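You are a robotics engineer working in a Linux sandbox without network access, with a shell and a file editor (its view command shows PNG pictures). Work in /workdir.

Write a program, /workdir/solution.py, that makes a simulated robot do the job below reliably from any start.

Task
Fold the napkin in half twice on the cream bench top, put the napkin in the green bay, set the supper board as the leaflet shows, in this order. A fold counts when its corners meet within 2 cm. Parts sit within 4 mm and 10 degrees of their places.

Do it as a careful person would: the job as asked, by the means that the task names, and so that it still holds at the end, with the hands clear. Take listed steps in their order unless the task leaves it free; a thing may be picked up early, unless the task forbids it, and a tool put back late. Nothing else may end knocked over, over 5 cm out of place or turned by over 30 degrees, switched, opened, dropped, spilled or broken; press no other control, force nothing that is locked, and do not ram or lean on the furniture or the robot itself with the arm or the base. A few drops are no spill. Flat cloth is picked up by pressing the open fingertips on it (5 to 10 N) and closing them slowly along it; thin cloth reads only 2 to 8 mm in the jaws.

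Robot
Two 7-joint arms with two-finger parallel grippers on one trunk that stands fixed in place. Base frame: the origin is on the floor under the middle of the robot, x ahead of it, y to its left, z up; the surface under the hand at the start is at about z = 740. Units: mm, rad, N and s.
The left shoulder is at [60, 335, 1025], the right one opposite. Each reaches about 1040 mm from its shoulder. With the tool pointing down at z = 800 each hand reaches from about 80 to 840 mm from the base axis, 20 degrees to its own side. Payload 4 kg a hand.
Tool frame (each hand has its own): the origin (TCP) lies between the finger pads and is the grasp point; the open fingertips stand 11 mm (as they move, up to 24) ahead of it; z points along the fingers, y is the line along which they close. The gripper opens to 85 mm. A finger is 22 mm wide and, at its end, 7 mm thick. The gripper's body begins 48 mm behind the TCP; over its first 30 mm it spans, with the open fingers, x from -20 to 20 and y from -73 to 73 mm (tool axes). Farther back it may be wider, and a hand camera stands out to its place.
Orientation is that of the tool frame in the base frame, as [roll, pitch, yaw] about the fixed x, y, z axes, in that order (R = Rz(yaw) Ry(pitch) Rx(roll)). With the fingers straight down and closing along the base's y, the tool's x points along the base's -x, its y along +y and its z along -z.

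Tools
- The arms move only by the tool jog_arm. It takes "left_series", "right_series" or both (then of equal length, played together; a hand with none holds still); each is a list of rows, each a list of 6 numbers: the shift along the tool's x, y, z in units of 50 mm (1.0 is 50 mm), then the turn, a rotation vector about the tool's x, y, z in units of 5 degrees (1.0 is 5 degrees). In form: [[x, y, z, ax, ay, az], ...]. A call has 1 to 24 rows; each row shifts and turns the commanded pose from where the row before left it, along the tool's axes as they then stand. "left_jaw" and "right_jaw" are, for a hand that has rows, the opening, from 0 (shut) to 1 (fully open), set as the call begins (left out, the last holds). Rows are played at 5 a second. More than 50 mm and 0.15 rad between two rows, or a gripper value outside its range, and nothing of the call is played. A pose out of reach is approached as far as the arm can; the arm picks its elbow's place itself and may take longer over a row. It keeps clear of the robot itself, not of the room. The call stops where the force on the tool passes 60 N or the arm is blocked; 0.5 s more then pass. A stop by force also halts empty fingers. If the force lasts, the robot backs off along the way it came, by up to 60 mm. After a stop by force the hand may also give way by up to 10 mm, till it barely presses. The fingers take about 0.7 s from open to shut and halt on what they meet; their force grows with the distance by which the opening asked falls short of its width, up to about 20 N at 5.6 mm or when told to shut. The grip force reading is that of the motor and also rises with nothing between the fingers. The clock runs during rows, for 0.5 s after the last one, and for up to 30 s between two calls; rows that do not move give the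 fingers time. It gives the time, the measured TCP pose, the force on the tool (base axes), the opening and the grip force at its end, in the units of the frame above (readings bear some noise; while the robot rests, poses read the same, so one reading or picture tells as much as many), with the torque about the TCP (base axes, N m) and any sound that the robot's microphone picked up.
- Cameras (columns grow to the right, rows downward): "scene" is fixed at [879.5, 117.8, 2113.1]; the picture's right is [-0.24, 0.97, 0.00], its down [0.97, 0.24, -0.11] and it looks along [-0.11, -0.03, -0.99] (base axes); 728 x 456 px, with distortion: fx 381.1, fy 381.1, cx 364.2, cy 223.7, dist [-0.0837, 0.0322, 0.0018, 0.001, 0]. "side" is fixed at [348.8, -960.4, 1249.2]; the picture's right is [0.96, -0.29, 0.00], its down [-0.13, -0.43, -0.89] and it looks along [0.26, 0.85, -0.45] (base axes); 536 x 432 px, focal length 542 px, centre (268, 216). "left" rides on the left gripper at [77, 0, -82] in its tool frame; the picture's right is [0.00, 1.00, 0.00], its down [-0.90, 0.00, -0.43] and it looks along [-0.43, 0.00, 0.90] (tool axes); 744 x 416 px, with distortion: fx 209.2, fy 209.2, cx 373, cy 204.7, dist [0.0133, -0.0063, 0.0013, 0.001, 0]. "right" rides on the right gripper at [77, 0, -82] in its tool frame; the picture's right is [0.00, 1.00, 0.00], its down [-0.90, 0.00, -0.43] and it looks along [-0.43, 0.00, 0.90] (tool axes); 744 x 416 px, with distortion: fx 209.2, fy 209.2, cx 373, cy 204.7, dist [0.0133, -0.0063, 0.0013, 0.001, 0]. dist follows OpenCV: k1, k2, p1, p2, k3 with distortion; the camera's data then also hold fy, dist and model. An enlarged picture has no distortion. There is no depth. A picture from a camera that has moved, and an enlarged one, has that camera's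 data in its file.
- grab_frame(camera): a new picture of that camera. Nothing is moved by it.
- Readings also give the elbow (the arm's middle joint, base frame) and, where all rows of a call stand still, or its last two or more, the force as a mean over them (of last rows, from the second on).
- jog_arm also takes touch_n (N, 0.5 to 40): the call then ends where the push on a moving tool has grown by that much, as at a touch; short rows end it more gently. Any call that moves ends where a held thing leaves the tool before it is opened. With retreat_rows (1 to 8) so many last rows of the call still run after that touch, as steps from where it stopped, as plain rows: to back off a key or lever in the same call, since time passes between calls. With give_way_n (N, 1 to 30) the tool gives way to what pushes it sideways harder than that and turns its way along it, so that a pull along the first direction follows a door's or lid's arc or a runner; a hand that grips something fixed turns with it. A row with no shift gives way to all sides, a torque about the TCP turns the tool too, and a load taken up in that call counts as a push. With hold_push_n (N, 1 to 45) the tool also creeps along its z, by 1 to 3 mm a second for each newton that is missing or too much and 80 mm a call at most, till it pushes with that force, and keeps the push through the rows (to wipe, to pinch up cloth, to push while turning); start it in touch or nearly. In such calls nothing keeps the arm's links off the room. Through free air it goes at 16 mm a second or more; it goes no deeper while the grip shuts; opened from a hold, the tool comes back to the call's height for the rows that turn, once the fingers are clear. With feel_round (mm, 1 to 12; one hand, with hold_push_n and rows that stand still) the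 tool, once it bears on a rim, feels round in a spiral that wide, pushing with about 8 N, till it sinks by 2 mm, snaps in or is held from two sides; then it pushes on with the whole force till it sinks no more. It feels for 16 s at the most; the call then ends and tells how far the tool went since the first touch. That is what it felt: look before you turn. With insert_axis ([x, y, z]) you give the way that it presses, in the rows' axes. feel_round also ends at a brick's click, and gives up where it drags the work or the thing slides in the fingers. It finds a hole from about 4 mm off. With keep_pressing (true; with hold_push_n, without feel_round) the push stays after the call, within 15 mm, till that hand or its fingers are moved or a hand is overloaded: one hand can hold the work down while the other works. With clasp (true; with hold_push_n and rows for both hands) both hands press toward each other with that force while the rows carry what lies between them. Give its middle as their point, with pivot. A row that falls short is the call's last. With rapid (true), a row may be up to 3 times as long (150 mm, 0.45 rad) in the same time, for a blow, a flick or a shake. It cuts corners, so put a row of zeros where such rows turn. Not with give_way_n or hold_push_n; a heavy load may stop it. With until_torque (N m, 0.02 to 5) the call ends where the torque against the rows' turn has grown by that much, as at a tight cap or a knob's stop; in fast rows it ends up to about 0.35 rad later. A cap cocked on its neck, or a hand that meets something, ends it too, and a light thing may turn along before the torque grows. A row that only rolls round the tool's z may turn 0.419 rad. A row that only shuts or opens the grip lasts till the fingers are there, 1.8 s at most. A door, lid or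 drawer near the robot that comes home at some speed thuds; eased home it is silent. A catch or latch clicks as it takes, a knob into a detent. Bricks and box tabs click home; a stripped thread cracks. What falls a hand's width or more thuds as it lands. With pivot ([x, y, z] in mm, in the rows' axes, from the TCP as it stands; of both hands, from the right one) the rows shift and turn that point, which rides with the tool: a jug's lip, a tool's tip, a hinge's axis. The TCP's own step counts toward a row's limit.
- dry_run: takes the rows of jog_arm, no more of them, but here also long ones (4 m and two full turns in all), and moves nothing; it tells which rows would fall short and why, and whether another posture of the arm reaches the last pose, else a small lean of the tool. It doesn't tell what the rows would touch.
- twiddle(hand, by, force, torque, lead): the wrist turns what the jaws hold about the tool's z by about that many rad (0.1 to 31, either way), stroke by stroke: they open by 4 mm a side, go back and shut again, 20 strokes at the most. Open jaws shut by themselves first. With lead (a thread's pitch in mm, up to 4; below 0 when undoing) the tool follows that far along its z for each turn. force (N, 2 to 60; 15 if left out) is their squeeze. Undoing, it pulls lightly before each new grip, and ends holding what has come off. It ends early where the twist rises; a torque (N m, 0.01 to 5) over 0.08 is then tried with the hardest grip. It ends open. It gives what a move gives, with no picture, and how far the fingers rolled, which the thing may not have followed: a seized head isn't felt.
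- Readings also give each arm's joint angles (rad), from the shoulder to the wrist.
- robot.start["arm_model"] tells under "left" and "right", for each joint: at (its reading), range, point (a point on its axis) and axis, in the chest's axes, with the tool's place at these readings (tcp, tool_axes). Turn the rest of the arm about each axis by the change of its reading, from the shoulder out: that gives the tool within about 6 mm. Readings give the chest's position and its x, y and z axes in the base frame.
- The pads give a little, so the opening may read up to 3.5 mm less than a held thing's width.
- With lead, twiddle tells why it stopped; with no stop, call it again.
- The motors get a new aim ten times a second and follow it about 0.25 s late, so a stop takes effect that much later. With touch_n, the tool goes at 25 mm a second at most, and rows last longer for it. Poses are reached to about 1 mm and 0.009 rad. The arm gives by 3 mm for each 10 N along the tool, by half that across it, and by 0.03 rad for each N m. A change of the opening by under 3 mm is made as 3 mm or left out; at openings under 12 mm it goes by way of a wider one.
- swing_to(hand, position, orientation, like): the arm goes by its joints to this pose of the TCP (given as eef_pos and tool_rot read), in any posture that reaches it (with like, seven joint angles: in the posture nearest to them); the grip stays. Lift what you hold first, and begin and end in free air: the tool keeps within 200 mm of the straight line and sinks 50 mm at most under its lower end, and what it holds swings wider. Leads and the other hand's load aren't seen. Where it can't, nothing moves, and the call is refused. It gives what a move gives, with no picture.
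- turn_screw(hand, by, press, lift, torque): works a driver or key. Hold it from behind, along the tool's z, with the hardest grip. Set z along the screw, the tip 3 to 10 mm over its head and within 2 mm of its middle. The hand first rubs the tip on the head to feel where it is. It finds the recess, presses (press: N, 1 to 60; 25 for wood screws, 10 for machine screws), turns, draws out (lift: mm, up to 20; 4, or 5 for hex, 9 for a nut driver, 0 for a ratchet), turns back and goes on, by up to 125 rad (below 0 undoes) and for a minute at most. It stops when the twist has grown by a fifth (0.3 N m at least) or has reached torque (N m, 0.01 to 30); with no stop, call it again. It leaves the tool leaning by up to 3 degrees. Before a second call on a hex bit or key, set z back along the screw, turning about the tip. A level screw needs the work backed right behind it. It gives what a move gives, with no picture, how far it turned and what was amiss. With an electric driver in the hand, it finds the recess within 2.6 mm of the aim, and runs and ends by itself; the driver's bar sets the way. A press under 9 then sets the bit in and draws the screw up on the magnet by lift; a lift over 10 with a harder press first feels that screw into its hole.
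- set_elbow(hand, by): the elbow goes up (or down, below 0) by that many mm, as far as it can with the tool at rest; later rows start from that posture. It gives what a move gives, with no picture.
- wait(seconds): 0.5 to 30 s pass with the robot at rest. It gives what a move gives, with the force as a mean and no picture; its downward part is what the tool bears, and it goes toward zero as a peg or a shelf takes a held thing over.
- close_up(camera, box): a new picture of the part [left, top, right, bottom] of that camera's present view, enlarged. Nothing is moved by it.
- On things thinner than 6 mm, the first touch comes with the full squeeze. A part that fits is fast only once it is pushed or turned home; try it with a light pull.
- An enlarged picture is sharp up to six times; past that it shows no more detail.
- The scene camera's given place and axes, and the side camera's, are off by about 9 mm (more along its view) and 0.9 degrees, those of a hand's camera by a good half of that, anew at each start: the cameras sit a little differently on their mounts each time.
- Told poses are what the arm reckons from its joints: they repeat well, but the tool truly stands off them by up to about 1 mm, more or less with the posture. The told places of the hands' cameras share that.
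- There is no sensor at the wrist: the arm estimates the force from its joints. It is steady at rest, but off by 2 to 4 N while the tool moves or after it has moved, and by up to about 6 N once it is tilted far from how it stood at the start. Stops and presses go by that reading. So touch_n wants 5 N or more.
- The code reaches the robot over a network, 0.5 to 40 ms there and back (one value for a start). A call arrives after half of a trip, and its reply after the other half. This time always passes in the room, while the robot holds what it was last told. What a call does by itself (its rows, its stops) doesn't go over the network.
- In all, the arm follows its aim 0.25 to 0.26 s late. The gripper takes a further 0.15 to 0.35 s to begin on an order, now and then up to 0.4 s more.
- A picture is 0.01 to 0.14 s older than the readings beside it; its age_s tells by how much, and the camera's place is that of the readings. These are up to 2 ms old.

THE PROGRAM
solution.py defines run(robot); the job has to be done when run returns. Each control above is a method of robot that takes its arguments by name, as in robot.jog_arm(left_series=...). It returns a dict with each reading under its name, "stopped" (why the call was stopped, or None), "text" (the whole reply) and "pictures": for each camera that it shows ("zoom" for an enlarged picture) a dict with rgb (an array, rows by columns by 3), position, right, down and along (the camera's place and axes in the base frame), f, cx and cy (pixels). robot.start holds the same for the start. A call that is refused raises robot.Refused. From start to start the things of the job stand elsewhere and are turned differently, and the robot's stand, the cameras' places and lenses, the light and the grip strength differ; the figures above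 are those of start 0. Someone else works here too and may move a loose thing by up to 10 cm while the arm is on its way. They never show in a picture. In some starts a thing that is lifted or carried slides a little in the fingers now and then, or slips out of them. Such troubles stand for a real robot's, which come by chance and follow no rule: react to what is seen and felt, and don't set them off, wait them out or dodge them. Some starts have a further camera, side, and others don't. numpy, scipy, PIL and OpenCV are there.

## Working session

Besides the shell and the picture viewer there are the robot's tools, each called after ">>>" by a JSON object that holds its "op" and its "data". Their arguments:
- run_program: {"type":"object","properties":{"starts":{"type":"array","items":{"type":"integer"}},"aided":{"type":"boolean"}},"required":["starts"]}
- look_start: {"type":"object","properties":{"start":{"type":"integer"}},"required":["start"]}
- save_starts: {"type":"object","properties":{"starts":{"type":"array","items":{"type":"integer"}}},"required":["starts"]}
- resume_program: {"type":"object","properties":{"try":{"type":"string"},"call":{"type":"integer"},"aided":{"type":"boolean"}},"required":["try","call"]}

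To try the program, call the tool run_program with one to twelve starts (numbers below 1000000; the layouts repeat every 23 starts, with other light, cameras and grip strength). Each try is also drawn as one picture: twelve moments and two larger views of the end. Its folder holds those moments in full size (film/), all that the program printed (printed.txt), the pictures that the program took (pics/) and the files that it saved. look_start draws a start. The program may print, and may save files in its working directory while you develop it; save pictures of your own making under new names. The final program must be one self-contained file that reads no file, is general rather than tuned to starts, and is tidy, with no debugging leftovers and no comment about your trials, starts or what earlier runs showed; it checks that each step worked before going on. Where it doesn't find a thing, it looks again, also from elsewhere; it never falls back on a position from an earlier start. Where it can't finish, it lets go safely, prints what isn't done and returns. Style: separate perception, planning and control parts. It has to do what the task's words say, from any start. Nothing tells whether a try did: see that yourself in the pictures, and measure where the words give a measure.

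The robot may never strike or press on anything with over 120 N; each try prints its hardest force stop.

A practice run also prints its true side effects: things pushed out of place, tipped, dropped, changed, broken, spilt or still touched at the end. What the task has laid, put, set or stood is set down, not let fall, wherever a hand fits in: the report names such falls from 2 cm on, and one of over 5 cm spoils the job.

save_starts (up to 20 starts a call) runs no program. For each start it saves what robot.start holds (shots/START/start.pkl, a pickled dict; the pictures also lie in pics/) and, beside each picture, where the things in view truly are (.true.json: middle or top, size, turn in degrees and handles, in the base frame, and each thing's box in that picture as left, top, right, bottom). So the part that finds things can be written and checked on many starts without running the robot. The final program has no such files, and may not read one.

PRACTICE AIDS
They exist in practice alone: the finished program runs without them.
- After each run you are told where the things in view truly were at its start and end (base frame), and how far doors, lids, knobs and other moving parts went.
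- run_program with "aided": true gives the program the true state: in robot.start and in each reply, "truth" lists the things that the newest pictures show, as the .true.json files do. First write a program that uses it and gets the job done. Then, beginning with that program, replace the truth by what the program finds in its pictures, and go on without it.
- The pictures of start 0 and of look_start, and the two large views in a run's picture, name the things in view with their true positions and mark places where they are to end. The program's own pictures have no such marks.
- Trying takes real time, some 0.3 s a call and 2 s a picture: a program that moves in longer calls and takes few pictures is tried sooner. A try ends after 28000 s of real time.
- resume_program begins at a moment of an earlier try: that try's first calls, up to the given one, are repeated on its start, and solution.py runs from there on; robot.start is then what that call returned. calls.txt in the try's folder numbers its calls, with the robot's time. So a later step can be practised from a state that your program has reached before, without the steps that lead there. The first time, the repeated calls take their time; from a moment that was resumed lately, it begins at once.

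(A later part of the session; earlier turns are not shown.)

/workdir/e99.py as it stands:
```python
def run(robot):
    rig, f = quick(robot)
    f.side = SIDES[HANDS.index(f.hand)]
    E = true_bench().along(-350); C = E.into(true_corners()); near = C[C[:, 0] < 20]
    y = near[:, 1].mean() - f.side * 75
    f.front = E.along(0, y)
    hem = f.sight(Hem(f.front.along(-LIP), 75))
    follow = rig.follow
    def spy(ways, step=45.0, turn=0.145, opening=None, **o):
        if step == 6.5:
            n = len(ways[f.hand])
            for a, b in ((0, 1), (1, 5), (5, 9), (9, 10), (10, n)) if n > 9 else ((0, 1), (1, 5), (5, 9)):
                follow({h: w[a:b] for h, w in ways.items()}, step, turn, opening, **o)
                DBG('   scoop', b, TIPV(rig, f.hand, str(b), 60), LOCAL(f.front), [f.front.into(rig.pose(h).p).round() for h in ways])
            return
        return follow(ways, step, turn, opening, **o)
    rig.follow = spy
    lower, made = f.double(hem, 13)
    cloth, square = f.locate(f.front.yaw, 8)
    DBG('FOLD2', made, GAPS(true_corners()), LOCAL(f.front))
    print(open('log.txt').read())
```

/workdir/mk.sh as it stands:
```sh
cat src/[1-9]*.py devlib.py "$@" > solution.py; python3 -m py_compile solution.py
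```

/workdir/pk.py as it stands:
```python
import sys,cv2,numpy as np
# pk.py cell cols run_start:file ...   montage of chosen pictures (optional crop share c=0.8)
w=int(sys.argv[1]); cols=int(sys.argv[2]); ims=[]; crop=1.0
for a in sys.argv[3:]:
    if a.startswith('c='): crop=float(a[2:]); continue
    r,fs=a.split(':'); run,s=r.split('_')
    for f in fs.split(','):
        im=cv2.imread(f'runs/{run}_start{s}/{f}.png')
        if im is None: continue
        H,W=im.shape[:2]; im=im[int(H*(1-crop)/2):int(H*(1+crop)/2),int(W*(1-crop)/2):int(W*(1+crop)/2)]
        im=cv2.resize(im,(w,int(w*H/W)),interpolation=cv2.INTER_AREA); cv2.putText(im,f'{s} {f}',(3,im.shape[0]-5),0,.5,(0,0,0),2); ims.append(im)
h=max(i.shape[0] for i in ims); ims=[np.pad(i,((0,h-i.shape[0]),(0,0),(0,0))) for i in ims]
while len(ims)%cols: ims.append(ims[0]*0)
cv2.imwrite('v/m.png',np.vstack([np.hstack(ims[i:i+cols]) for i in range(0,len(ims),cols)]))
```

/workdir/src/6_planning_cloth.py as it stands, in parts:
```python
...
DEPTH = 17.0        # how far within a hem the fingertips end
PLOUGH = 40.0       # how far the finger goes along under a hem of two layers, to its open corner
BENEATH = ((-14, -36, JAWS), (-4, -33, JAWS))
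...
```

>>> {"op": "resume_program", "data": {"try": "093_start73", "call": 141, "aided": true}}

```text
start 73: the program ran to its end; ended at 362 s after 53 calls; force stops 0; side effects: none; picture: runs/099_start73/film.png
truly, at the start (base frame, mm): napkin middle [659.0, 286.0, 753.0], its own corners [[683.0, 293.0, 741.0], [741.0, 230.0, 741.0], [621.0, 135.0, 741.0], [571.0, 405.0, 741.0]], 40% lying open; cream bench top top [840.0, -20.0, 740.0], turned -90.0 degrees; green bay top [730.0, -90.0, 752.0], turned -90.0 degrees; milk bottle middle [618.0, -532.0, 786.0], turned -59.0 degrees; candle holder middle [546.0, -121.0, 757.0], turned -148.0 degrees; clementine middle [573.0, -230.0, 760.0], turned -22.0 degrees; mince pie middle [575.0, 68.0, 751.0], turned -61.0 degrees; mince pie middle [839.0, -514.0, 751.0], turned -5.0 degrees; candle middle [512.0, -244.0, 766.0], turned -45.0 degrees; candle ring middle [676.0, 72.0, 744.0], turned -100.0 degrees; carrot middle [679.0, -455.0, 749.0], turned -15.0 degrees; candle rest middle [555.0, -440.0, 748.0], turned -90.0 degrees; supper board middle [730.0, -190.0, 753.0], turned -90.0 degrees
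truly, at the end (base frame, mm): napkin middle [588.0, 298.0, 744.0], its own corners [[515.0, 381.0, 741.0], [519.0, 377.0, 747.0], [517.0, 371.0, 741.0], [519.0, 380.0, 741.0]], 26% lying open; cream bench top top [840.0, -20.0, 740.0], turned -90.0 degrees; green bay top [730.0, -90.0, 752.0], turned -90.0 degrees; milk bottle middle [618.0, -532.0, 786.0], turned -59.0 degrees; candle holder middle [546.0, -121.0, 757.0], turned -148.0 degrees; clementine middle [573.0, -230.0, 760.0], turned -22.0 degrees; mince pie middle [575.0, 68.0, 751.0], turned -61.0 degrees; mince pie middle [839.0, -514.0, 751.0], turned -5.0 degrees; candle middle [512.0, -244.0, 766.0], turned -45.0 degrees; candle ring middle [676.0, 72.0, 744.0], turned -100.0 degrees; carrot middle [679.0, -455.0, 749.0], turned -15.0 degrees; candle rest middle [555.0, -440.0, 748.0], turned -90.0 degrees
o00 t269 n8 0.36 CUT box 151 233 | -355,406,-19 -370,401,-13 -61,407,2 -62,416,1 10:17 32:9
  hem [[-20.0, 75.0], [-21.0, -75.0]] [4. 6.] [[-5,78,-19],[-20,72,-13],[289,78,2],[288,88,1]]
   refused swing_to right it found no way there; nothing moved
   over right [1.19, 0.71, 0.0, 1.86, 2.05, 0.75, -1.22]
   over left [-1.58, 1.31, -1.46, 2.44, 2.29, 0.21, 0.41]
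   scoop 1 s00 1 z -19 -13 2 1 10:17 32:9 [[-5,78,-19],[-20,72,-13],[289,78,2],[288,88,1]] [array([-16.,  21.,   1.]), array([ -16., -101.,    2.])]
   scoop 5 s01 5 z -20 -12 2 1 10:17 32:9 [[-5,76,-20],[-20,72,-12],[289,78,2],[288,88,1]] [array([-16.,  17.,  16.]), array([ -17., -102.,    2.])]
   scoop 9 s02 9 z -17 -4 2 1 10:21 32:9 [[-7,74,-17],[-23,70,-4],[288,78,2],[288,88,1]] [array([-16.,  22.,  29.]), array([ -16., -102.,    2.])]
   scoop 10 s03 10 z -3 10 2 1 10:14 32:9 [[-19,76,-3],[-23,74,10],[288,78,2],[288,88,1]] [array([-16.,  62.,  30.]), array([-16., -62.,   1.])]
   scoop 18 s04 18 z -2 9 2 1 10:13 32:9 [[-19,78,-2],[-23,74,9],[289,78,2],[288,88,1]] [array([-16.,  63.,  30.]), array([-15., -62.,  30.])]
   shut [(2.0, array([ 0. , -0.5,  2.1]), [0.0, 2.2, 2.4]), (2.0, array([0.7, 0. , 1.8]), [1.1, -2.7, 2.8])] s05  z 6 7 2 1 10:5 32:9 [[-25,78,6],[-25,72,7],[288,78,2],[288,88,1]]
TAKEN 28
   at (-30, 325, 1.2) [(3, 2.0), (2, 2.0)]
   hang s06  z 338 337 21 25 10:5 32:16 [[-43,80,338],[-42,74,337],[-44,70,21],[-57,78,25]]
   at (100.0, 75, 0.7) [(1, 2.0), (1, 2.0)]
   lower [[30.0, 66.0], [39.0, -87.0]] [2. 3.] s07  z 85 85 1 3 10:5 32:10 [[78,78,85],[79,74,85],[28,60,1],[29,70,3]]
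   at (6, 18, 0.7) [(1, 2.0), (1, 2.0)]
   down [[35,68,27],[36,64,27],[28,58,1],[30,68,3]]
   at (-50, 130, 0.7) [(1, 16.0), (1, 16.0)]
   twisted right [-0.03, -0.04, 0.72, 1.74, 0.02, 1.23, -0.01] [-0.34, -0.02, 0.43, 1.72, 0.0, 1.24, 0.02]
   NOTE 45 {'left hand out of reach, approached as far as the arm can': 'row 23 (row 23: joint 5 at its end (1 is at the shoulder); short by 15.0 mm and 0.14 rad)'}
   NOTE 47 {'left hand out of reach, approached as far as the arm can': 'row 1 (row 1: joint 5 at its end (1 is at the shoulder); short by 18.0 mm and 0.105 rad)'}
   twisted left [-1.37, 0.02, -0.57, 1.64, 3.07, -1.29, -3.0] [-1.57, 0.03, -0.82, 1.68, 0.02, 1.23, 0.0]
o01 t362 n52 0.23  box 149 151 | -325,401,1 -321,397,7 -323,391,1 -321,400,1 10:8 20:10 21:9 30:4 31:7 32:9
FOLD2 True 10:8 20:10 21:9 30:4 31:7 32:9 [[25,72,1],[29,68,7],[27,62,1],[29,72,1]]
```

```bash
cd /workdir && python3 pk.py 500 3 099_73:s00,s01,s02,s03,s04,s05 && sed -i "s/    print(open('log.txt').read())/    print('\\\\n'.join(l[:150] for l in open('log.txt').read().split('\\\\n') if l.split() and l.split()[0] in ('hem', 'scoop', 'FOLD2', 'lower', 'not', 'STOP', 'refused', 'short')), *[l[-100:] for l in open('log.txt') if 'shut' in l])/" e99.py && sh mk.sh e99.py && tail -2 e99.py
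```

```text
    DBG('FOLD2', made, GAPS(true_corners()), LOCAL(f.front))
    print('\n'.join(l[:150] for l in open('log.txt').read().split('\n') if l.split() and l.split()[0] in ('hem', 'scoop', 'FOLD2', 'lower', 'not', 'STOP', 'refused', 'short')), *[l[-100:] for l in open('log.txt') if 'shut' in l])
```

View /workdir/v/m.png

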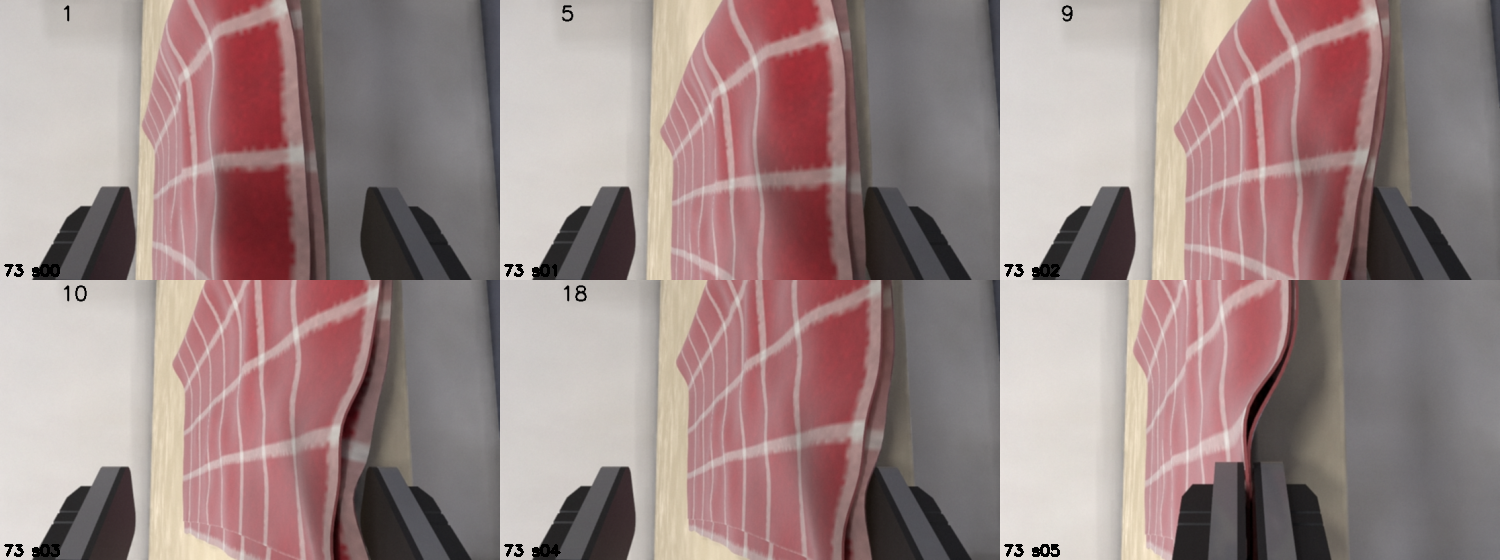

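>>> {"op": "resume_program", "data": {"try": "098_start118", "call": 190, "aided": true}}

```text
start 118: the program ran to its end; ended at 573 s after 91 calls; force stops 0; side effects: none; picture: runs/100_start118/film.png
truly, at the start (base frame, mm): napkin middle [642.0, 238.0, 754.0], its own corners [[662.0, 276.0, 741.0], [729.0, 235.0, 741.0], [664.0, 151.0, 741.0], [513.0, 302.0, 741.0]], 36% lying open; cream bench top top [840.0, -20.0, 740.0], turned -90.0 degrees; green bay top [730.0, -90.0, 752.0], turned -90.0 degrees; milk bottle middle [767.0, -539.0, 786.0], turned 11.0 degrees; candle holder middle [565.0, 82.0, 757.0], turned 68.0 degrees; clementine middle [542.0, -185.0, 760.0], turned -102.0 degrees; mince pie middle [561.0, -258.0, 751.0], turned -92.0 degrees; mince pie middle [555.0, -371.0, 751.0], turned -87.0 degrees; candle middle [657.0, -518.0, 766.0], turned 120.0 degrees; candle ring middle [580.0, -13.0, 744.0], turned -16.0 degrees; carrot middle [715.0, -464.0, 749.0], turned 7.0 degrees; candle rest middle [555.0, -440.0, 748.0], turned -90.0 degrees; supper board middle [730.0, -190.0, 753.0], turned -90.0 degrees
truly, at the end (base frame, mm): napkin middle [604.0, 295.0, 746.0], its own corners [[703.0, 386.0, 766.0], [644.0, 212.0, 754.0], [460.0, 291.0, 714.0], [499.0, 414.0, 741.0]], 40% lying open; cream bench top top [840.0, -20.0, 740.0], turned -90.0 degrees; green bay top [730.0, -90.0, 752.0], turned -90.0 degrees; milk bottle middle [767.0, -539.0, 786.0], turned 11.0 degrees; candle holder middle [565.0, 82.0, 757.0], turned 68.0 degrees; clementine middle [542.0, -185.0, 760.0], turned -102.0 degrees; mince pie middle [561.0, -258.0, 751.0], turned -92.0 degrees; mince pie middle [555.0, -371.0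, 751.0], turned -87.0 degrees; candle middle [657.0, -518.0, 766.0], turned 120.0 degrees; candle ring middle [580.0, -13.0, 744.0], turned -16.0 degrees; carrot middle [715.0, -464.0, 749.0], turned 7.0 degrees; candle rest middle [555.0, -440.0, 748.0], turned -90.0 degrees
  hem [[-23.0, 72.0], [-22.0, -77.0]] [0. 3.] [[-18,76,-15],[-11,74,-24],[289,82,3],[289,80,4]]
   scoop 1 s00 1 z -15 -24 3 4 10:11 32:1 [[-18,76,-15],[-11,74,-24],[289,82,3],[289,80,4]] [array([-16.,  20.,   2.]), array([ -16., -104.,    2.])]
   scoop 5 s01 5 z -13 -25 3 4 10:17 32:1 [[-21,74,-13],[-9,74,-25],[289,82,3],[289,80,4]] [array([-18.,  14.,  16.]), array([ -16., -104.,    2.])]
   scoop 9 s02 9 z -5 -24 3 4 10:24 32:1 [[-25,74,-5],[-11,74,-24],[289,82,3],[289,80,4]] [array([-18.,  20.,  30.]), array([ -16., -104.,    2.])]
   scoop 10 s03 10 z 1 -24 3 4 10:29 32:1 [[-26,74,1],[-11,74,-24],[289,82,3],[289,80,4]] [array([-18.,  60.,  29.]), array([-17., -64.,   3.])]
   scoop 18 s04 18 z 0 -23 3 4 10:26 32:1 [[-25,74,0],[-14,74,-23],[289,82,3],[289,80,4]] [array([-18.,  60.,  30.]), array([-16., -64.,  30.])]
   lower [[21.0, 86.0], [0.0, -131.0]] [ 4. 12.] s07  z 84 11 -15 1  [[81,74,84],[176,-120,11],[-27,-48,-15],[19,88,1]]
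   lower [[24.0, 82.0], [5.0, -123.0]] [ 2. 11.] s09  z 85 14 -7 1  [[81,74,85],[177,-116,14],[-22,-38,-7],[24,90,1]]
   lower [[15.0, 86.0], [-3.0, -121.0]] [3. 9.] s11  z 83 12 -14 1  [[80,74,83],[170,-112,12],[-27,-32,-14],[14,88,1]]
FOLD2 False  [[213,66,26],[154,-108,14],[-30,-28,-26],[9,94,1]] 4]), [-2.2, 3.2, 0.3])] s05  z 5 -28 4 4 10:36 32:1 [[-25,74,5],[-10,72,-28],[282,86,4],[283,84,4]]
```

>>> {"op": "resume_program", "data": {"try": "098_start116", "call": 160, "aided": true}}

```text
start 116: the program ran to its end; ended at 440 s after 91 calls; force stops 0; side effects: none; picture: runs/101_start116/film.png
truly, at the start (base frame, mm): napkin middle [280.0, 704.0, 754.0], its own corners [[283.0, 758.0, 741.0], [367.0, 730.0, 750.0], [384.0, 621.0, 742.0], [143.0, 700.0, 741.0]], 36% lying open; cream bench top top [573.0, 615.0, 740.0], turned -45.0 degrees; green bay top [545.0, 488.0, 752.0], turned -45.0 degrees; milk bottle middle [797.0, 117.0, 786.0], turned 117.0 degrees; candle holder middle [438.0, 373.0, 757.0], turned 46.0 degrees; clementine middle [485.0, 300.0, 760.0], turned -23.0 degrees; mince pie middle [543.0, 239.0, 751.0], turned -53.0 degrees; mince pie middle [587.0, 159.0, 751.0], turned 54.0 degrees; candle middle [658.0, 185.0, 766.0], turned 51.0 degrees; candle ring middle [358.0, 395.0, 744.0], turned 169.0 degrees; carrot middle [764.0, 202.0, 749.0], turned 40.0 degrees; supper board middle [615.0, 417.0, 753.0], turned -45.0 degrees; leaflet middle [821.0, 586.0, 873.0], turned -53.0 degrees
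truly, at the end (base frame, mm): napkin middle [313.0, 551.0, 746.0], its own corners [[346.0, 555.0, 741.0], [281.0, 670.0, 745.0], [153.0, 579.0, 741.0], [252.0, 385.0, 740.0]], 41% lying open; cream bench top top [573.0, 615.0, 740.0], turned -45.0 degrees; green bay top [545.0, 488.0, 752.0], turned -45.0 degrees; milk bottle middle [797.0, 117.0, 786.0], turned 117.0 degrees; candle holder middle [438.0, 373.0, 757.0], turned 46.0 degrees; clementine middle [485.0, 300.0, 760.0], turned -23.0 degrees; mince pie middle [543.0, 239.0, 751.0], turned -53.0 degrees; mince pie middle [587.0, 159.0, 751.0], turned 54.0 degrees; candle middle [658.0, 185.0, 766.0], turned 51.0 degrees; candle ring middle [358.0, 395.0, 744.0], turned 169.0 degrees; carrot middle [764.0, 202.0, 749.0], turned 40.0 degrees
  hem [[-21.0, 76.0], [-24.0, -74.0]] [2. 4.] [[-14,76,-20],[-20,74,-11],[271,93,7],[269,100,8]]
   scoop 1 s00 1 z -20 -11 7 8 10:11 32:8 [[-14,76,-20],[-20,74,-11],[271,93,7],[269,100,8]] [array([-6., 25.,  0.]), array([  -1., -102.,   -1.])]
   scoop 5 s01 5 z -21 -10 7 8 10:15 32:8 [[-11,76,-21],[-21,73,-10],[271,93,7],[269,100,8]] [array([-6., 18., 15.]), array([  -0., -102.,   -1.])]
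   scoop 9 s02 9 z -20 1 7 8 10:24 32:8 [[-13,77,-20],[-23,73,1],[271,93,7],[269,100,8]] [array([-6., 24., 29.]), array([  -1., -101.,   -1.])]
   scoop 10 s03 10 z -22 1 7 8 10:26 32:8 [[-11,77,-22],[-23,74,1],[271,93,7],[269,100,8]] [array([-6., 64., 28.]), array([ -0., -62.,  -1.])]
   scoop 18 s04 18 z -22 2 7 8 10:27 32:8 [[-11,76,-22],[-24,72,2],[271,93,7],[269,100,8]] [array([-6., 64., 29.]), array([ -4., -62.,  28.])]
   lower [[39.0, 99.0], [-16.0, -107.0]] [ 8. 15.] s07  z 2 85 1 10  [[149,-73,2],[77,70,85],[39,103,1],[-42,-133,10]]
   lower [[29.0, 93.0], [-10.0, -108.0]] [4. 3.] s09  z 3 85 1 13  [[152,-63,3],[79,69,85],[30,95,1],[-38,-115,13]]
   lower [[27.0, 91.0], [-7.0, -106.0]] [4. 1.] s11  z 4 84 1 4  [[151,-59,4],[77,69,84],[27,93,1],[-40,-112,4]]
FOLD2 False  [[147,-59,1],[182,68,5],[28,94,1],[-40,-113,0]] 1]), [0.1, 1.1, -2.4])] s05  z -34 9 7 8 10:45 32:8 [[-11,74,-34],[-25,71,9],[271,87,7],[270,95,8]]
```

>>> {"op": "resume_program", "data": {"try": "098_start119", "call": 146, "aided": true}}

```text
start 119: the program ran to its end; ended at 435 s after 73 calls; force stops 0; side effects: none; picture: runs/102_start119/film.png
truly, at the start (base frame, mm): napkin middle [659.0, 286.0, 753.0], its own corners [[683.0, 293.0, 741.0], [741.0, 230.0, 741.0], [621.0, 135.0, 741.0], [571.0, 405.0, 741.0]], 40% lying open; cream bench top top [840.0, -20.0, 740.0], turned -90.0 degrees; green bay top [730.0, -90.0, 752.0], turned -90.0 degrees; milk bottle middle [618.0, -532.0, 786.0], turned -59.0 degrees; candle holder middle [546.0, -121.0, 757.0], turned -148.0 degrees; clementine middle [573.0, -230.0, 760.0], turned -22.0 degrees; mince pie middle [575.0, 68.0, 751.0], turned -61.0 degrees; mince pie middle [839.0, -514.0, 751.0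], turned -5.0 degrees; candle middle [512.0, -244.0, 766.0], turned -45.0 degrees; candle ring middle [676.0, 72.0, 744.0], turned -100.0 degrees; carrot middle [679.0, -455.0, 749.0], turned -15.0 degrees; candle rest middle [555.0, -440.0, 748.0], turned -90.0 degrees; supper board middle [730.0, -190.0, 753.0], turned -90.0 degrees
truly, at the end (base frame, mm): napkin middle [580.0, 313.0, 743.0], its own corners [[505.0, 393.0, 741.0], [506.0, 389.0, 746.0], [509.0, 390.0, 741.0], [510.0, 394.0, 742.0]], 26% lying open; cream bench top top [840.0, -20.0, 740.0], turned -90.0 degrees; green bay top [730.0, -90.0, 752.0], turned -90.0 degrees; milk bottle middle [618.0, -532.0, 786.0], turned -59.0 degrees; candle holder middle [546.0, -121.0, 757.0], turned -148.0 degrees; clementine middle [573.0, -230.0, 760.0], turned -22.0 degrees; mince pie middle [575.0, 68.0, 751.0], turned -61.0 degrees; mince pie middle [839.0, -514.0, 751.0], turned -5.0 degrees; candle middle [512.0, -244.0, 766.0], turned -45.0 degrees; candle ring middle [676.0, 72.0, 744.0], turned -100.0 degrees; carrot middle [679.0, -455.0, 749.0], turned -15.0 degrees; candle rest middle [555.0, -440.0, 748.0], turned -90.0 degrees
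  hem [[-20.0, 76.0], [-19.0, -73.0]] [2. 5.] [[-6,78,-20],[-20,72,-14],[287,86,3],[288,90,1]]
   scoop 1 s00 1 z -20 -14 3 1 10:16 32:5 [[-6,78,-20],[-20,72,-14],[287,86,3],[288,90,1]] [array([-17.,  24.,   2.]), array([ -16., -101.,    2.])]
   scoop 5 s01 5 z -20 -12 3 1 10:17 32:5 [[-7,76,-20],[-21,72,-12],[287,86,3],[288,90,1]] [array([-16.,  18.,  16.]), array([ -16., -100.,    2.])]
   scoop 9 s02 9 z -17 -2 3 1 10:22 32:5 [[-9,74,-17],[-25,70,-2],[287,86,3],[288,90,1]] [array([-15.,  23.,  29.]), array([ -17., -101.,    2.])]
   scoop 10 s03 10 z 1 4 3 1 10:6 32:5 [[-25,78,1],[-25,74,4],[287,86,3],[288,90,1]] [array([-15.,  64.,  30.]), array([-16., -61.,   2.])]
   scoop 18 s04 18 z 0 4 3 1 10:6 32:5 [[-25,78,0],[-26,74,4],[287,86,3],[288,90,1]] [array([-16.,  64.,  30.]), array([-15., -60.,  30.])]
   lower [[20.0, 81.0], [18.0, -69.0]] [3. 1.] s07  z 86 86 1 7 10:5 32:7 [[77,78,86],[78,72,86],[19,82,1],[20,86,7]]
FOLD2 True 10:6 20:5 21:6 30:5 31:8 32:4 [[15,86,1],[16,82,6],[19,82,1],[20,86,2]] 8,  1.9]), [2.3, 2.9, 5.4])] s05  z 7 7 3 1 10:5 32:5 [[-26,78,7],[-26,72,7],[287,84,3],[288,90,1]]
```

```bash
cd /workdir && grep -h "^CAL" runs/10[012]_start*/log.txt >> devlib.py; python3 pk.py 500 3 100_118:s00,s01,s02,s03,s04,s05 101_116:s00,s01,s02,s03,s04,s05 102_119:s00,s02,s03
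```

```text
(no output)
```

View /workdir/v/m.png

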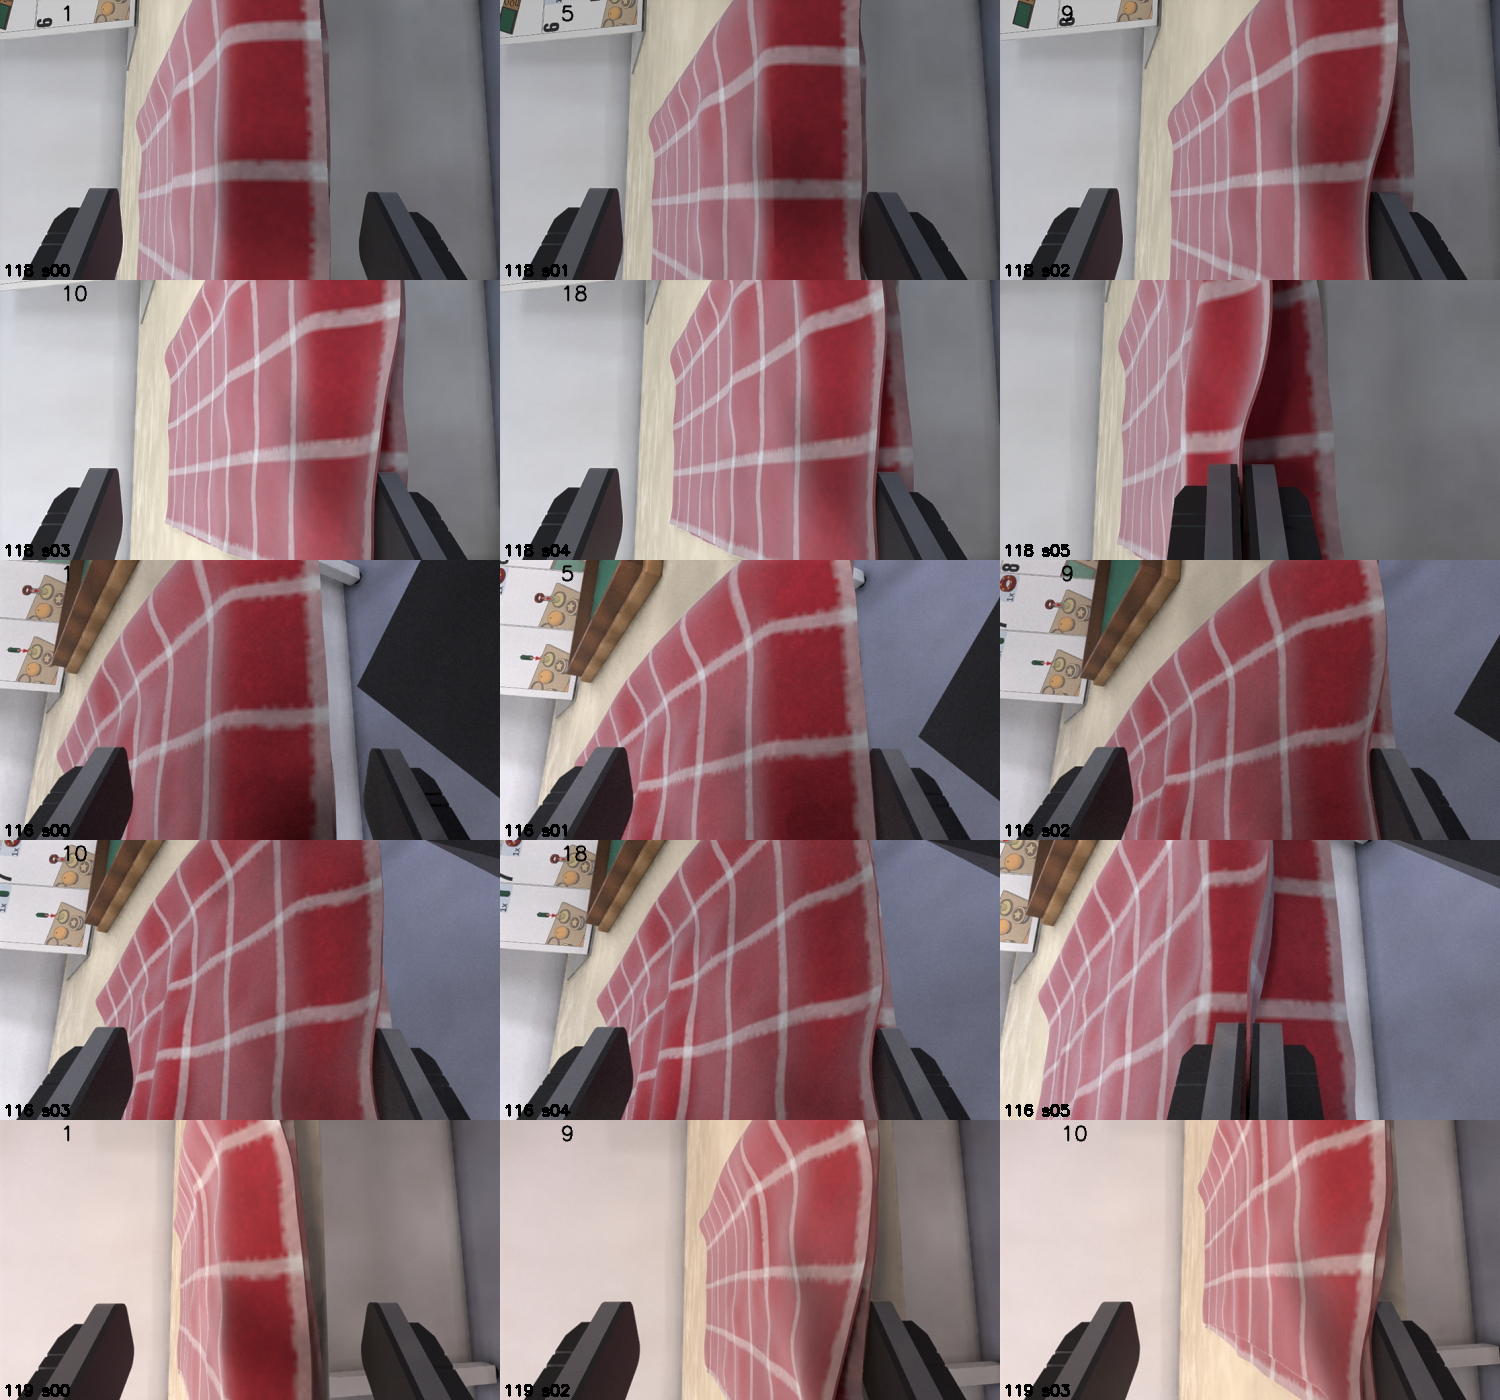

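```bash
cd /workdir; sed -i 's/^PLOUGH = 40.0 /PLOUGH = 112.0/' src/6_planning_cloth.py && sed -i 's/f.double(hem, 13)/f.double(hem, 13)/; s/^    cloth, square = f.locate(f.front.yaw, 8)/    rig.look("scene")/' e99.py && sh mk.sh e99.py
```

```text
(no output)
```

>>> {"op": "resume_program", "data": {"try": "098_start118", "call": 190, "aided": true}}

```text
start 118: the program crashed; ended at 427 s after 13 calls; force stops 0; side effects: none; picture: runs/103_start118/film.png
truly, at the start (base frame, mm): napkin middle [642.0, 238.0, 754.0], its own corners [[662.0, 276.0, 741.0], [729.0, 235.0, 741.0], [664.0, 151.0, 741.0], [513.0, 302.0, 741.0]], 36% lying open; cream bench top top [840.0, -20.0, 740.0], turned -90.0 degrees; green bay top [730.0, -90.0, 752.0], turned -90.0 degrees; milk bottle middle [767.0, -539.0, 786.0], turned 11.0 degrees; candle holder middle [565.0, 82.0, 757.0], turned 68.0 degrees; clementine middle [542.0, -185.0, 760.0], turned -102.0 degrees; mince pie middle [561.0, -258.0, 751.0], turned -92.0 degrees; mince pie middle [555.0, -371.0, 751.0], turned -87.0 degrees; candle middle [657.0, -518.0, 766.0], turned 120.0 degrees; candle ring middle [580.0, -13.0, 744.0], turned -16.0 degrees; carrot middle [715.0, -464.0, 749.0], turned 7.0 degrees; candle rest middle [555.0, -440.0, 748.0], turned -90.0 degrees; supper board middle [730.0, -190.0, 753.0], turned -90.0 degrees
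truly, at the end (base frame, mm): napkin middle [622.0, 323.0, 740.0], its own corners [[472.0, 395.0, 725.0], [479.0, 394.0, 716.0], [779.0, 401.0, 743.0], [779.0, 400.0, 744.0]], 49% lying open; cream bench top top [840.0, -20.0, 740.0], turned -90.0 degrees; green bay top [730.0, -90.0, 752.0], turned -90.0 degrees; milk bottle middle [767.0, -539.0, 786.0], turned 11.0 degrees; candle holder middle [565.0, 82.0, 757.0], turned 68.0 degrees; clementine middle [542.0, -185.0, 760.0], turned -102.0 degrees; mince pie middle [561.0, -258.0, 751.0], turned -92.0 degrees; mince pie middle [555.0, -371.0, 751.0], turned -87.0 degrees; candle middle [657.0, -518.0, 766.0], turned 120.0 degrees; candle ring middle [580.0, -13.0, 744.0], turned -16.0 degrees; carrot middle [715.0, -464.0, 749.0], turned 7.0 degrees
Traceback (most recent call last):
  File "solution.py", line 2729, in run
    lower, made = f.double(hem, 13)
                  ~~~~~~~~^^^^^^^^^
  File "solution.py", line 2411, in double
    if not self.take(clamps, frame, hold, 0.0 if hem.whole else -self.side * PLOUGH):
           ~~~~~~~~~^^^^^^^^^^^^^^^^^^^^^^^^^^^^^^^^^^^^^^^^^^^^^^^^^^^^^^^^^^^^^^^^
  File "solution.py", line 2370, in take
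    rig.hover(hand, entries[hand][0], JAWS, 200)
    ~~~~~~~~~^^^^^^^^^^^^^^^^^^^^^^^^^^^^^^^^^^^
  File "solution.py", line 1760, in hover
    raise Failure("the napkin is out of reach")
<run_path>.Failure: the napkin is out of reach
```

>>> {"op": "resume_program", "data": {"try": "098_start116", "call": 160, "aided": true}}

```text
start 116: the program crashed; ended at 315 s after 16 calls; force stops 0; side effects: none; picture: runs/104_start116/film.png
truly, at the start (base frame, mm): napkin middle [280.0, 704.0, 754.0], its own corners [[283.0, 758.0, 741.0], [367.0, 730.0, 750.0], [384.0, 621.0, 742.0], [143.0, 700.0, 741.0]], 36% lying open; cream bench top top [573.0, 615.0, 740.0], turned -45.0 degrees; green bay top [545.0, 488.0, 752.0], turned -45.0 degrees; milk bottle middle [797.0, 117.0, 786.0], turned 117.0 degrees; candle holder middle [438.0, 373.0, 757.0], turned 46.0 degrees; clementine middle [485.0, 300.0, 760.0], turned -23.0 degrees; mince pie middle [543.0, 239.0, 751.0], turned -53.0 degrees; mince pie middle [587.0, 159.0, 751.0], turned 54.0 degrees; candle middle [658.0, 185.0, 766.0], turned 51.0 degrees; candle ring middle [358.0, 395.0, 744.0], turned 169.0 degrees; carrot middle [764.0, 202.0, 749.0], turned 40.0 degrees; supper board middle [615.0, 417.0, 753.0], turned -45.0 degrees; leaflet middle [821.0, 586.0, 873.0], turned -53.0 degrees
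truly, at the end (base frame, mm): napkin middle [286.0, 588.0, 741.0], its own corners [[136.0, 537.0, 720.0], [134.0, 531.0, 729.0], [326.0, 750.0, 747.0], [319.0, 754.0, 748.0]], 48% lying open; cream bench top top [573.0, 615.0, 740.0], turned -45.0 degrees; green bay top [545.0, 488.0, 752.0], turned -45.0 degrees; milk bottle middle [797.0, 117.0, 786.0], turned 117.0 degrees; candle holder middle [438.0, 373.0, 757.0], turned 46.0 degrees; clementine middle [485.0, 300.0, 760.0], turned -23.0 degrees; mince pie middle [543.0, 239.0, 751.0], turned -53.0 degrees; mince pie middle [587.0, 159.0, 751.0], turned 54.0 degrees; candle middle [658.0, 185.0, 766.0], turned 51.0 degrees; candle ring middle [358.0, 395.0, 744.0], turned 169.0 degrees; carrot middle [764.0, 202.0, 749.0], turned 40.0 degrees; supper board middle [615.0, 417.0, 753.0], turned -45.0 degrees
Traceback (most recent call last):
  File "solution.py", line 2729, in run
    lower, made = f.double(hem, 13)
                  ~~~~~~~~^^^^^^^^^
  File "solution.py", line 2411, in double
    if not self.take(clamps, frame, hold, 0.0 if hem.whole else -self.side * PLOUGH):
           ~~~~~~~~~^^^^^^^^^^^^^^^^^^^^^^^^^^^^^^^^^^^^^^^^^^^^^^^^^^^^^^^^^^^^^^^^
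  File "solution.py", line 2370, in take
    rig.hover(hand, entries[hand][0], JAWS, 200)
    ~~~~~~~~~^^^^^^^^^^^^^^^^^^^^^^^^^^^^^^^^^^^
  File "solution.py", line 1760, in hover
    raise Failure("the napkin is out of reach")
<run_path>.Failure: the napkin is out of reach
```

```bash
cd /workdir && cut -c1-260 runs/103_start118/log.txt runs/104_start116/log.txt; cat runs/103_start118/calls.txt | tail -12; sed -n 1,135p src/5_planning.py
```

```text
o00 t412 n8 0.36 CUT box 149 236 | -368,415,-15 -361,414,-24 -61,421,3 -61,420,4 10:11 32:1
  hem [[-23.0, 72.0], [-22.0, -77.0]] [0. 3.] [[-18,76,-15],[-11,74,-24],[289,82,3],[289,80,4]]
   over right [0.55, 0.87, -0.89, 2.03, 2.22, 1.29, -0.97]
   refused swing_to left it found no way there; nothing moved
   NOTE 10 {'left hand out of reach, approached as far as the arm can': 'row 15 (row 15: joint 4 at its end (1 is at the shoulder); short by 2.0 mm and 0.052 rad)'}
  short left [0.1 4.6 3.9] [-1.23, 0.74, -1.03, 2.53, 0.78, -0.49, 1.48]
   NOTE 12 {'left hand out of reach, approached as far as the arm can': 'row 2 (row 2: joint 4 at its end (1 is at the shoulder); short by 31.0 mm and 0.0 rad)'}
o00 t291 n8 0.35 CUT box 151 223 | -364,253,-20 -369,251,-11 -79,270,7 -81,277,8 10:11 32:8
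  hem [[-20.0, 76.0], [-24.0, -74.0]] [2. 4.] [[-14,76,-20],[-20,74,-11],[271,93,7],[269,100,8]]
   over right [0.37, 1.26, -1.35, 1.4, 0.98, 0.47, 1.08]
   refused swing_to left it found no way there; nothing moved
   NOTE 10 {'left hand out of reach, approached as far as the arm can': 'row 11 (row 11: joint 1, 4 at its end (1 is at the shoulder); short by 5.0 mm and 0.122 rad)'}
   NOTE 12 {'left hand out of reach, approached as far as the arm can': 'row 19 (row 19: joint 1, 4 at its end (1 is at the shoulder); short by 3.0 mm and 0.14 rad)'}
  short left [-1.4 12.3  8.1] [-2.36, 0.34, -0.54, 2.49, -0.7, 1.05, -1.9]
   refused swing_to left it found no way there; nothing moved
   NOTE 14 {'left hand out of reach, approached as far as the arm can': 'row 4 (row 4: joint 4 at its end (1 is at the shoulder); short by 2.0 mm and 0.122 rad)'}
191 410.9 s grab_frame
192 410.9 s grab_frame
193 410.9 s grab_frame
194 411.0 s grab_frame
195 411.0 s close_up
196 411.8 s jog_arm
197 412.5 s jog_arm
198 412.5 s close_up
199 419.8 s swing_to
200 423.5 s jog_arm
201 424.7 s swing_to
202 427.2 s jog_arm
# ======================================================================================
# Planning
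# ======================================================================================

OPENING = 85.0
WRIST = 310.0       # from the TCP back to the wrist
REACH = 715.0       # the farthest that the wrist should be from the shoulder
PAD = 11.0          # half a finger's width
HOVER = 75.0        # how far over its grasp a hand stops to look
SPARE = 12.0        # how much wider than a part the fingers open


def price(option):
    """The figure that an option is rated by, which comes first in it."""
    return option[0]


def tip_length(opening):
    """How far the fingertips stand ahead of the TCP."""
    return float(np.interp(opening, (0, 25, 42, 64, 85), (23.9, 23.9, 22.0, 17.6, 11.0)))


def tool_axes(side, lean=0.0, roll=0.0):
    """Fingers down and the camera toward `side`; a lean points the fingers that way too."""
    return spin(side) @ rot([roll, 0, 0]) @ rot([0, -lean, 0]) @ np.diag([1.0, -1.0, -1.0])


class Arm:
    """What an arm can reach."""

    def __init__(self, model, chest):
        self.shoulder = np.array(model["point"][1]) + chest
        self.pan_sign = np.sign(model["axis"][0][2])
        self.roll_sign = np.sign(np.dot(model["axis"][6], model["tool_axes"][2]))

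    def stretch(self, pose):
        return norm(pose.out([0, 0, -WRIST]) - self.shoulder)

    def reaches(self, *poses):
        return all(self.stretch(pose) < REACH for pose in poses)

    def outward(self, point):
        return bearing(point - self.shoulder)

    def posture(self, pose):
        """Rough joint angles for a pose, from which each joint has room: the elbow up and a little out.

        For a tool that is near level the forearm rolls outward, so that the wrist bends sideways.
        """
        level = 1 + pose.R[2, 2]
        pan = self.pan_sign * self.outward(pose.out([0, 0, -WRIST]))
        return [float(angle) for angle in (pan - 0.3, 0.8, -0.4, 1.8, 0.3 + 1.8 * level, 1.0, 0.0)]

    def way(self, start, goal, last_joint):
        """Poses from start to goal that roll the wrist the way which keeps it off its stops."""
        change = Rotation.from_matrix(start.R.T @ goal.R).as_quat()
        twist = wrap(2 * np.arctan2(change[2], change[3]))
        swing = rotvec(start.R.T @ goal.R @ spin(-twist))
        drift = wrap(self.outward(goal.p) - self.outward(start.p))
        twist = min((twist, twist - np.sign(twist) * 2 * np.pi),
                    key=lambda turn: abs(last_joint + self.roll_sign * (turn + drift)))
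        count = int(1 + np.hypot(twist, norm(swing)) / 0.28)
        return [Pose(start.p + share * (goal.p - start.p), start.R @ rot(share * swing) @ spin(share * twist))
                for share in np.arange(1, count + 1) / count]

    def rest_pose(self, lean=0.2):
        """A pose out of the way. The wrist stays where it is for any lean, and is about straight at 1.3."""
        side = np.sign(self.shoulder[1]) * 0.75
        return Pose(above(self.shoulder + 308 * toward(side), 664), tool_axes(side, lean)).along(0, 0, WRIST)

    def vantage(self, camera, point, distance, turn=0.0, lean=0.44, aim=0.12):
        """A tool pose whose camera faces the point from about this far, leaning as much as it must."""
        side = self.outward(point)
        for extra in np.arange(0, 0.9, 0.04):
            axes = rot(-(lean + extra) * toward(side + np.pi / 2)) @ tool_axes(side + turn)
            sight = axes @ camera.R @ unit([0, -aim, 1])
            pose = Pose(point - distance * sight - axes @ camera.p, axes)
            if self.reaches(pose):
                break
        while not self.reaches(pose):
            pose = pose.moved(-10 * toward(side))
        return pose


def gripper_points(opening):
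    """Points on the outside of the fingers, the gripper's body and the camera, in the tool frame."""
    tip, half = tip_length(opening), opening / 2
    sections = [(PAD, half, tip), (PAD, half + 7, tip), (PAD, half + 12, tip - 12), (PAD, half + 13, tip - 30),
                (18, half + 28, tip - 48), (20, 25, -48), (20, 73, -55), (38, 60, -90)]
    points = [(sx * x, sy * y, z) for x, y, z in sections for sx in (-1, 0, 1) for sy in (-1, 1)]
    points += [(x, y, z) for x, z in ((50, -72), (75, -64), (100, -72)) for y in (-24, 0, 24)]
    return np.array(points, float)


def columns(part):
    """Rows of x, y, radius and top z of upright cylinders that hold a part."""
    kind, pose = part.kind, part.pose
    if kind is CARROT:
        centres = pose.out([(x, 0, 9) for x in np.linspace(-45, 45, 7)])
        return np.c_[centres[:, :2], np.linspace(15, 10, 7), centres[:, 2] + np.linspace(17, 7, 7)]
    centres = pose.out([(0, 0, h) for h in np.linspace(0, kind.height, 4)])
    top = centres[:, 2].max() + kind.radius * norm(pose.R[:2, 2])
    return np.c_[centres[:, :2], np.full(4, kind.radius), np.full(4, top)]


class Surroundings:
    """The things that a hand has to keep clear of."""

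    def __init__(self, bench, board, parts):
        self.bench, self.board = bench, board
        self.columns = np.vstack([np.array([[0.0, 0.0, 0.0, 0.0]])] + [columns(part) for part in parts])

    def gaps(self, points, deck):
        """How far each point lies beside, and how far over, each part, the board (up to `deck`) and its bay."""
        local = self.board.into(points)
        aside = [np.linalg.norm(points[:, None, :2] - self.columns[:, :2], axis=2) - self.columns[:, 2],
                 (np.abs(local[:, :2]) - BOARD_HALF).max(1), np.abs(local[:, :2] - BAY_MIDDLE[:2]).max(1) - BAY_HALF - 6]
        return np.column_stack(aside), points[:, 2:] - np.r_[self.columns[:, 3], TOP + deck, TOP + BAY_WALL + 6]

    def clearance(self, points):
        return float(np.maximum(*self.gaps(points, DECK - 4)).min())

    def lift(self, points, margin=13.0):
        """How much these points must rise to pass clear of everything."""
        aside, over = self.gaps(points, DECK + RIM)
        return float(np.max(margin - over[aside < margin], initial=0.0))

    def cost(self, points):
        """Grows as the points come near a thing, or near the leaflet at the back of the bench."""
        local = self.bench.into(points)
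        beyond = max(0.0, np.max(local[:, 0] - 0.3 * local[:, 2]) - 30)
        clearance = self.clearance(points)
        return 0.03 * max(0.0, 12 - clearance) + 0.5 * max(0.0, 3 - clearance) + 0.01 * beyond
```

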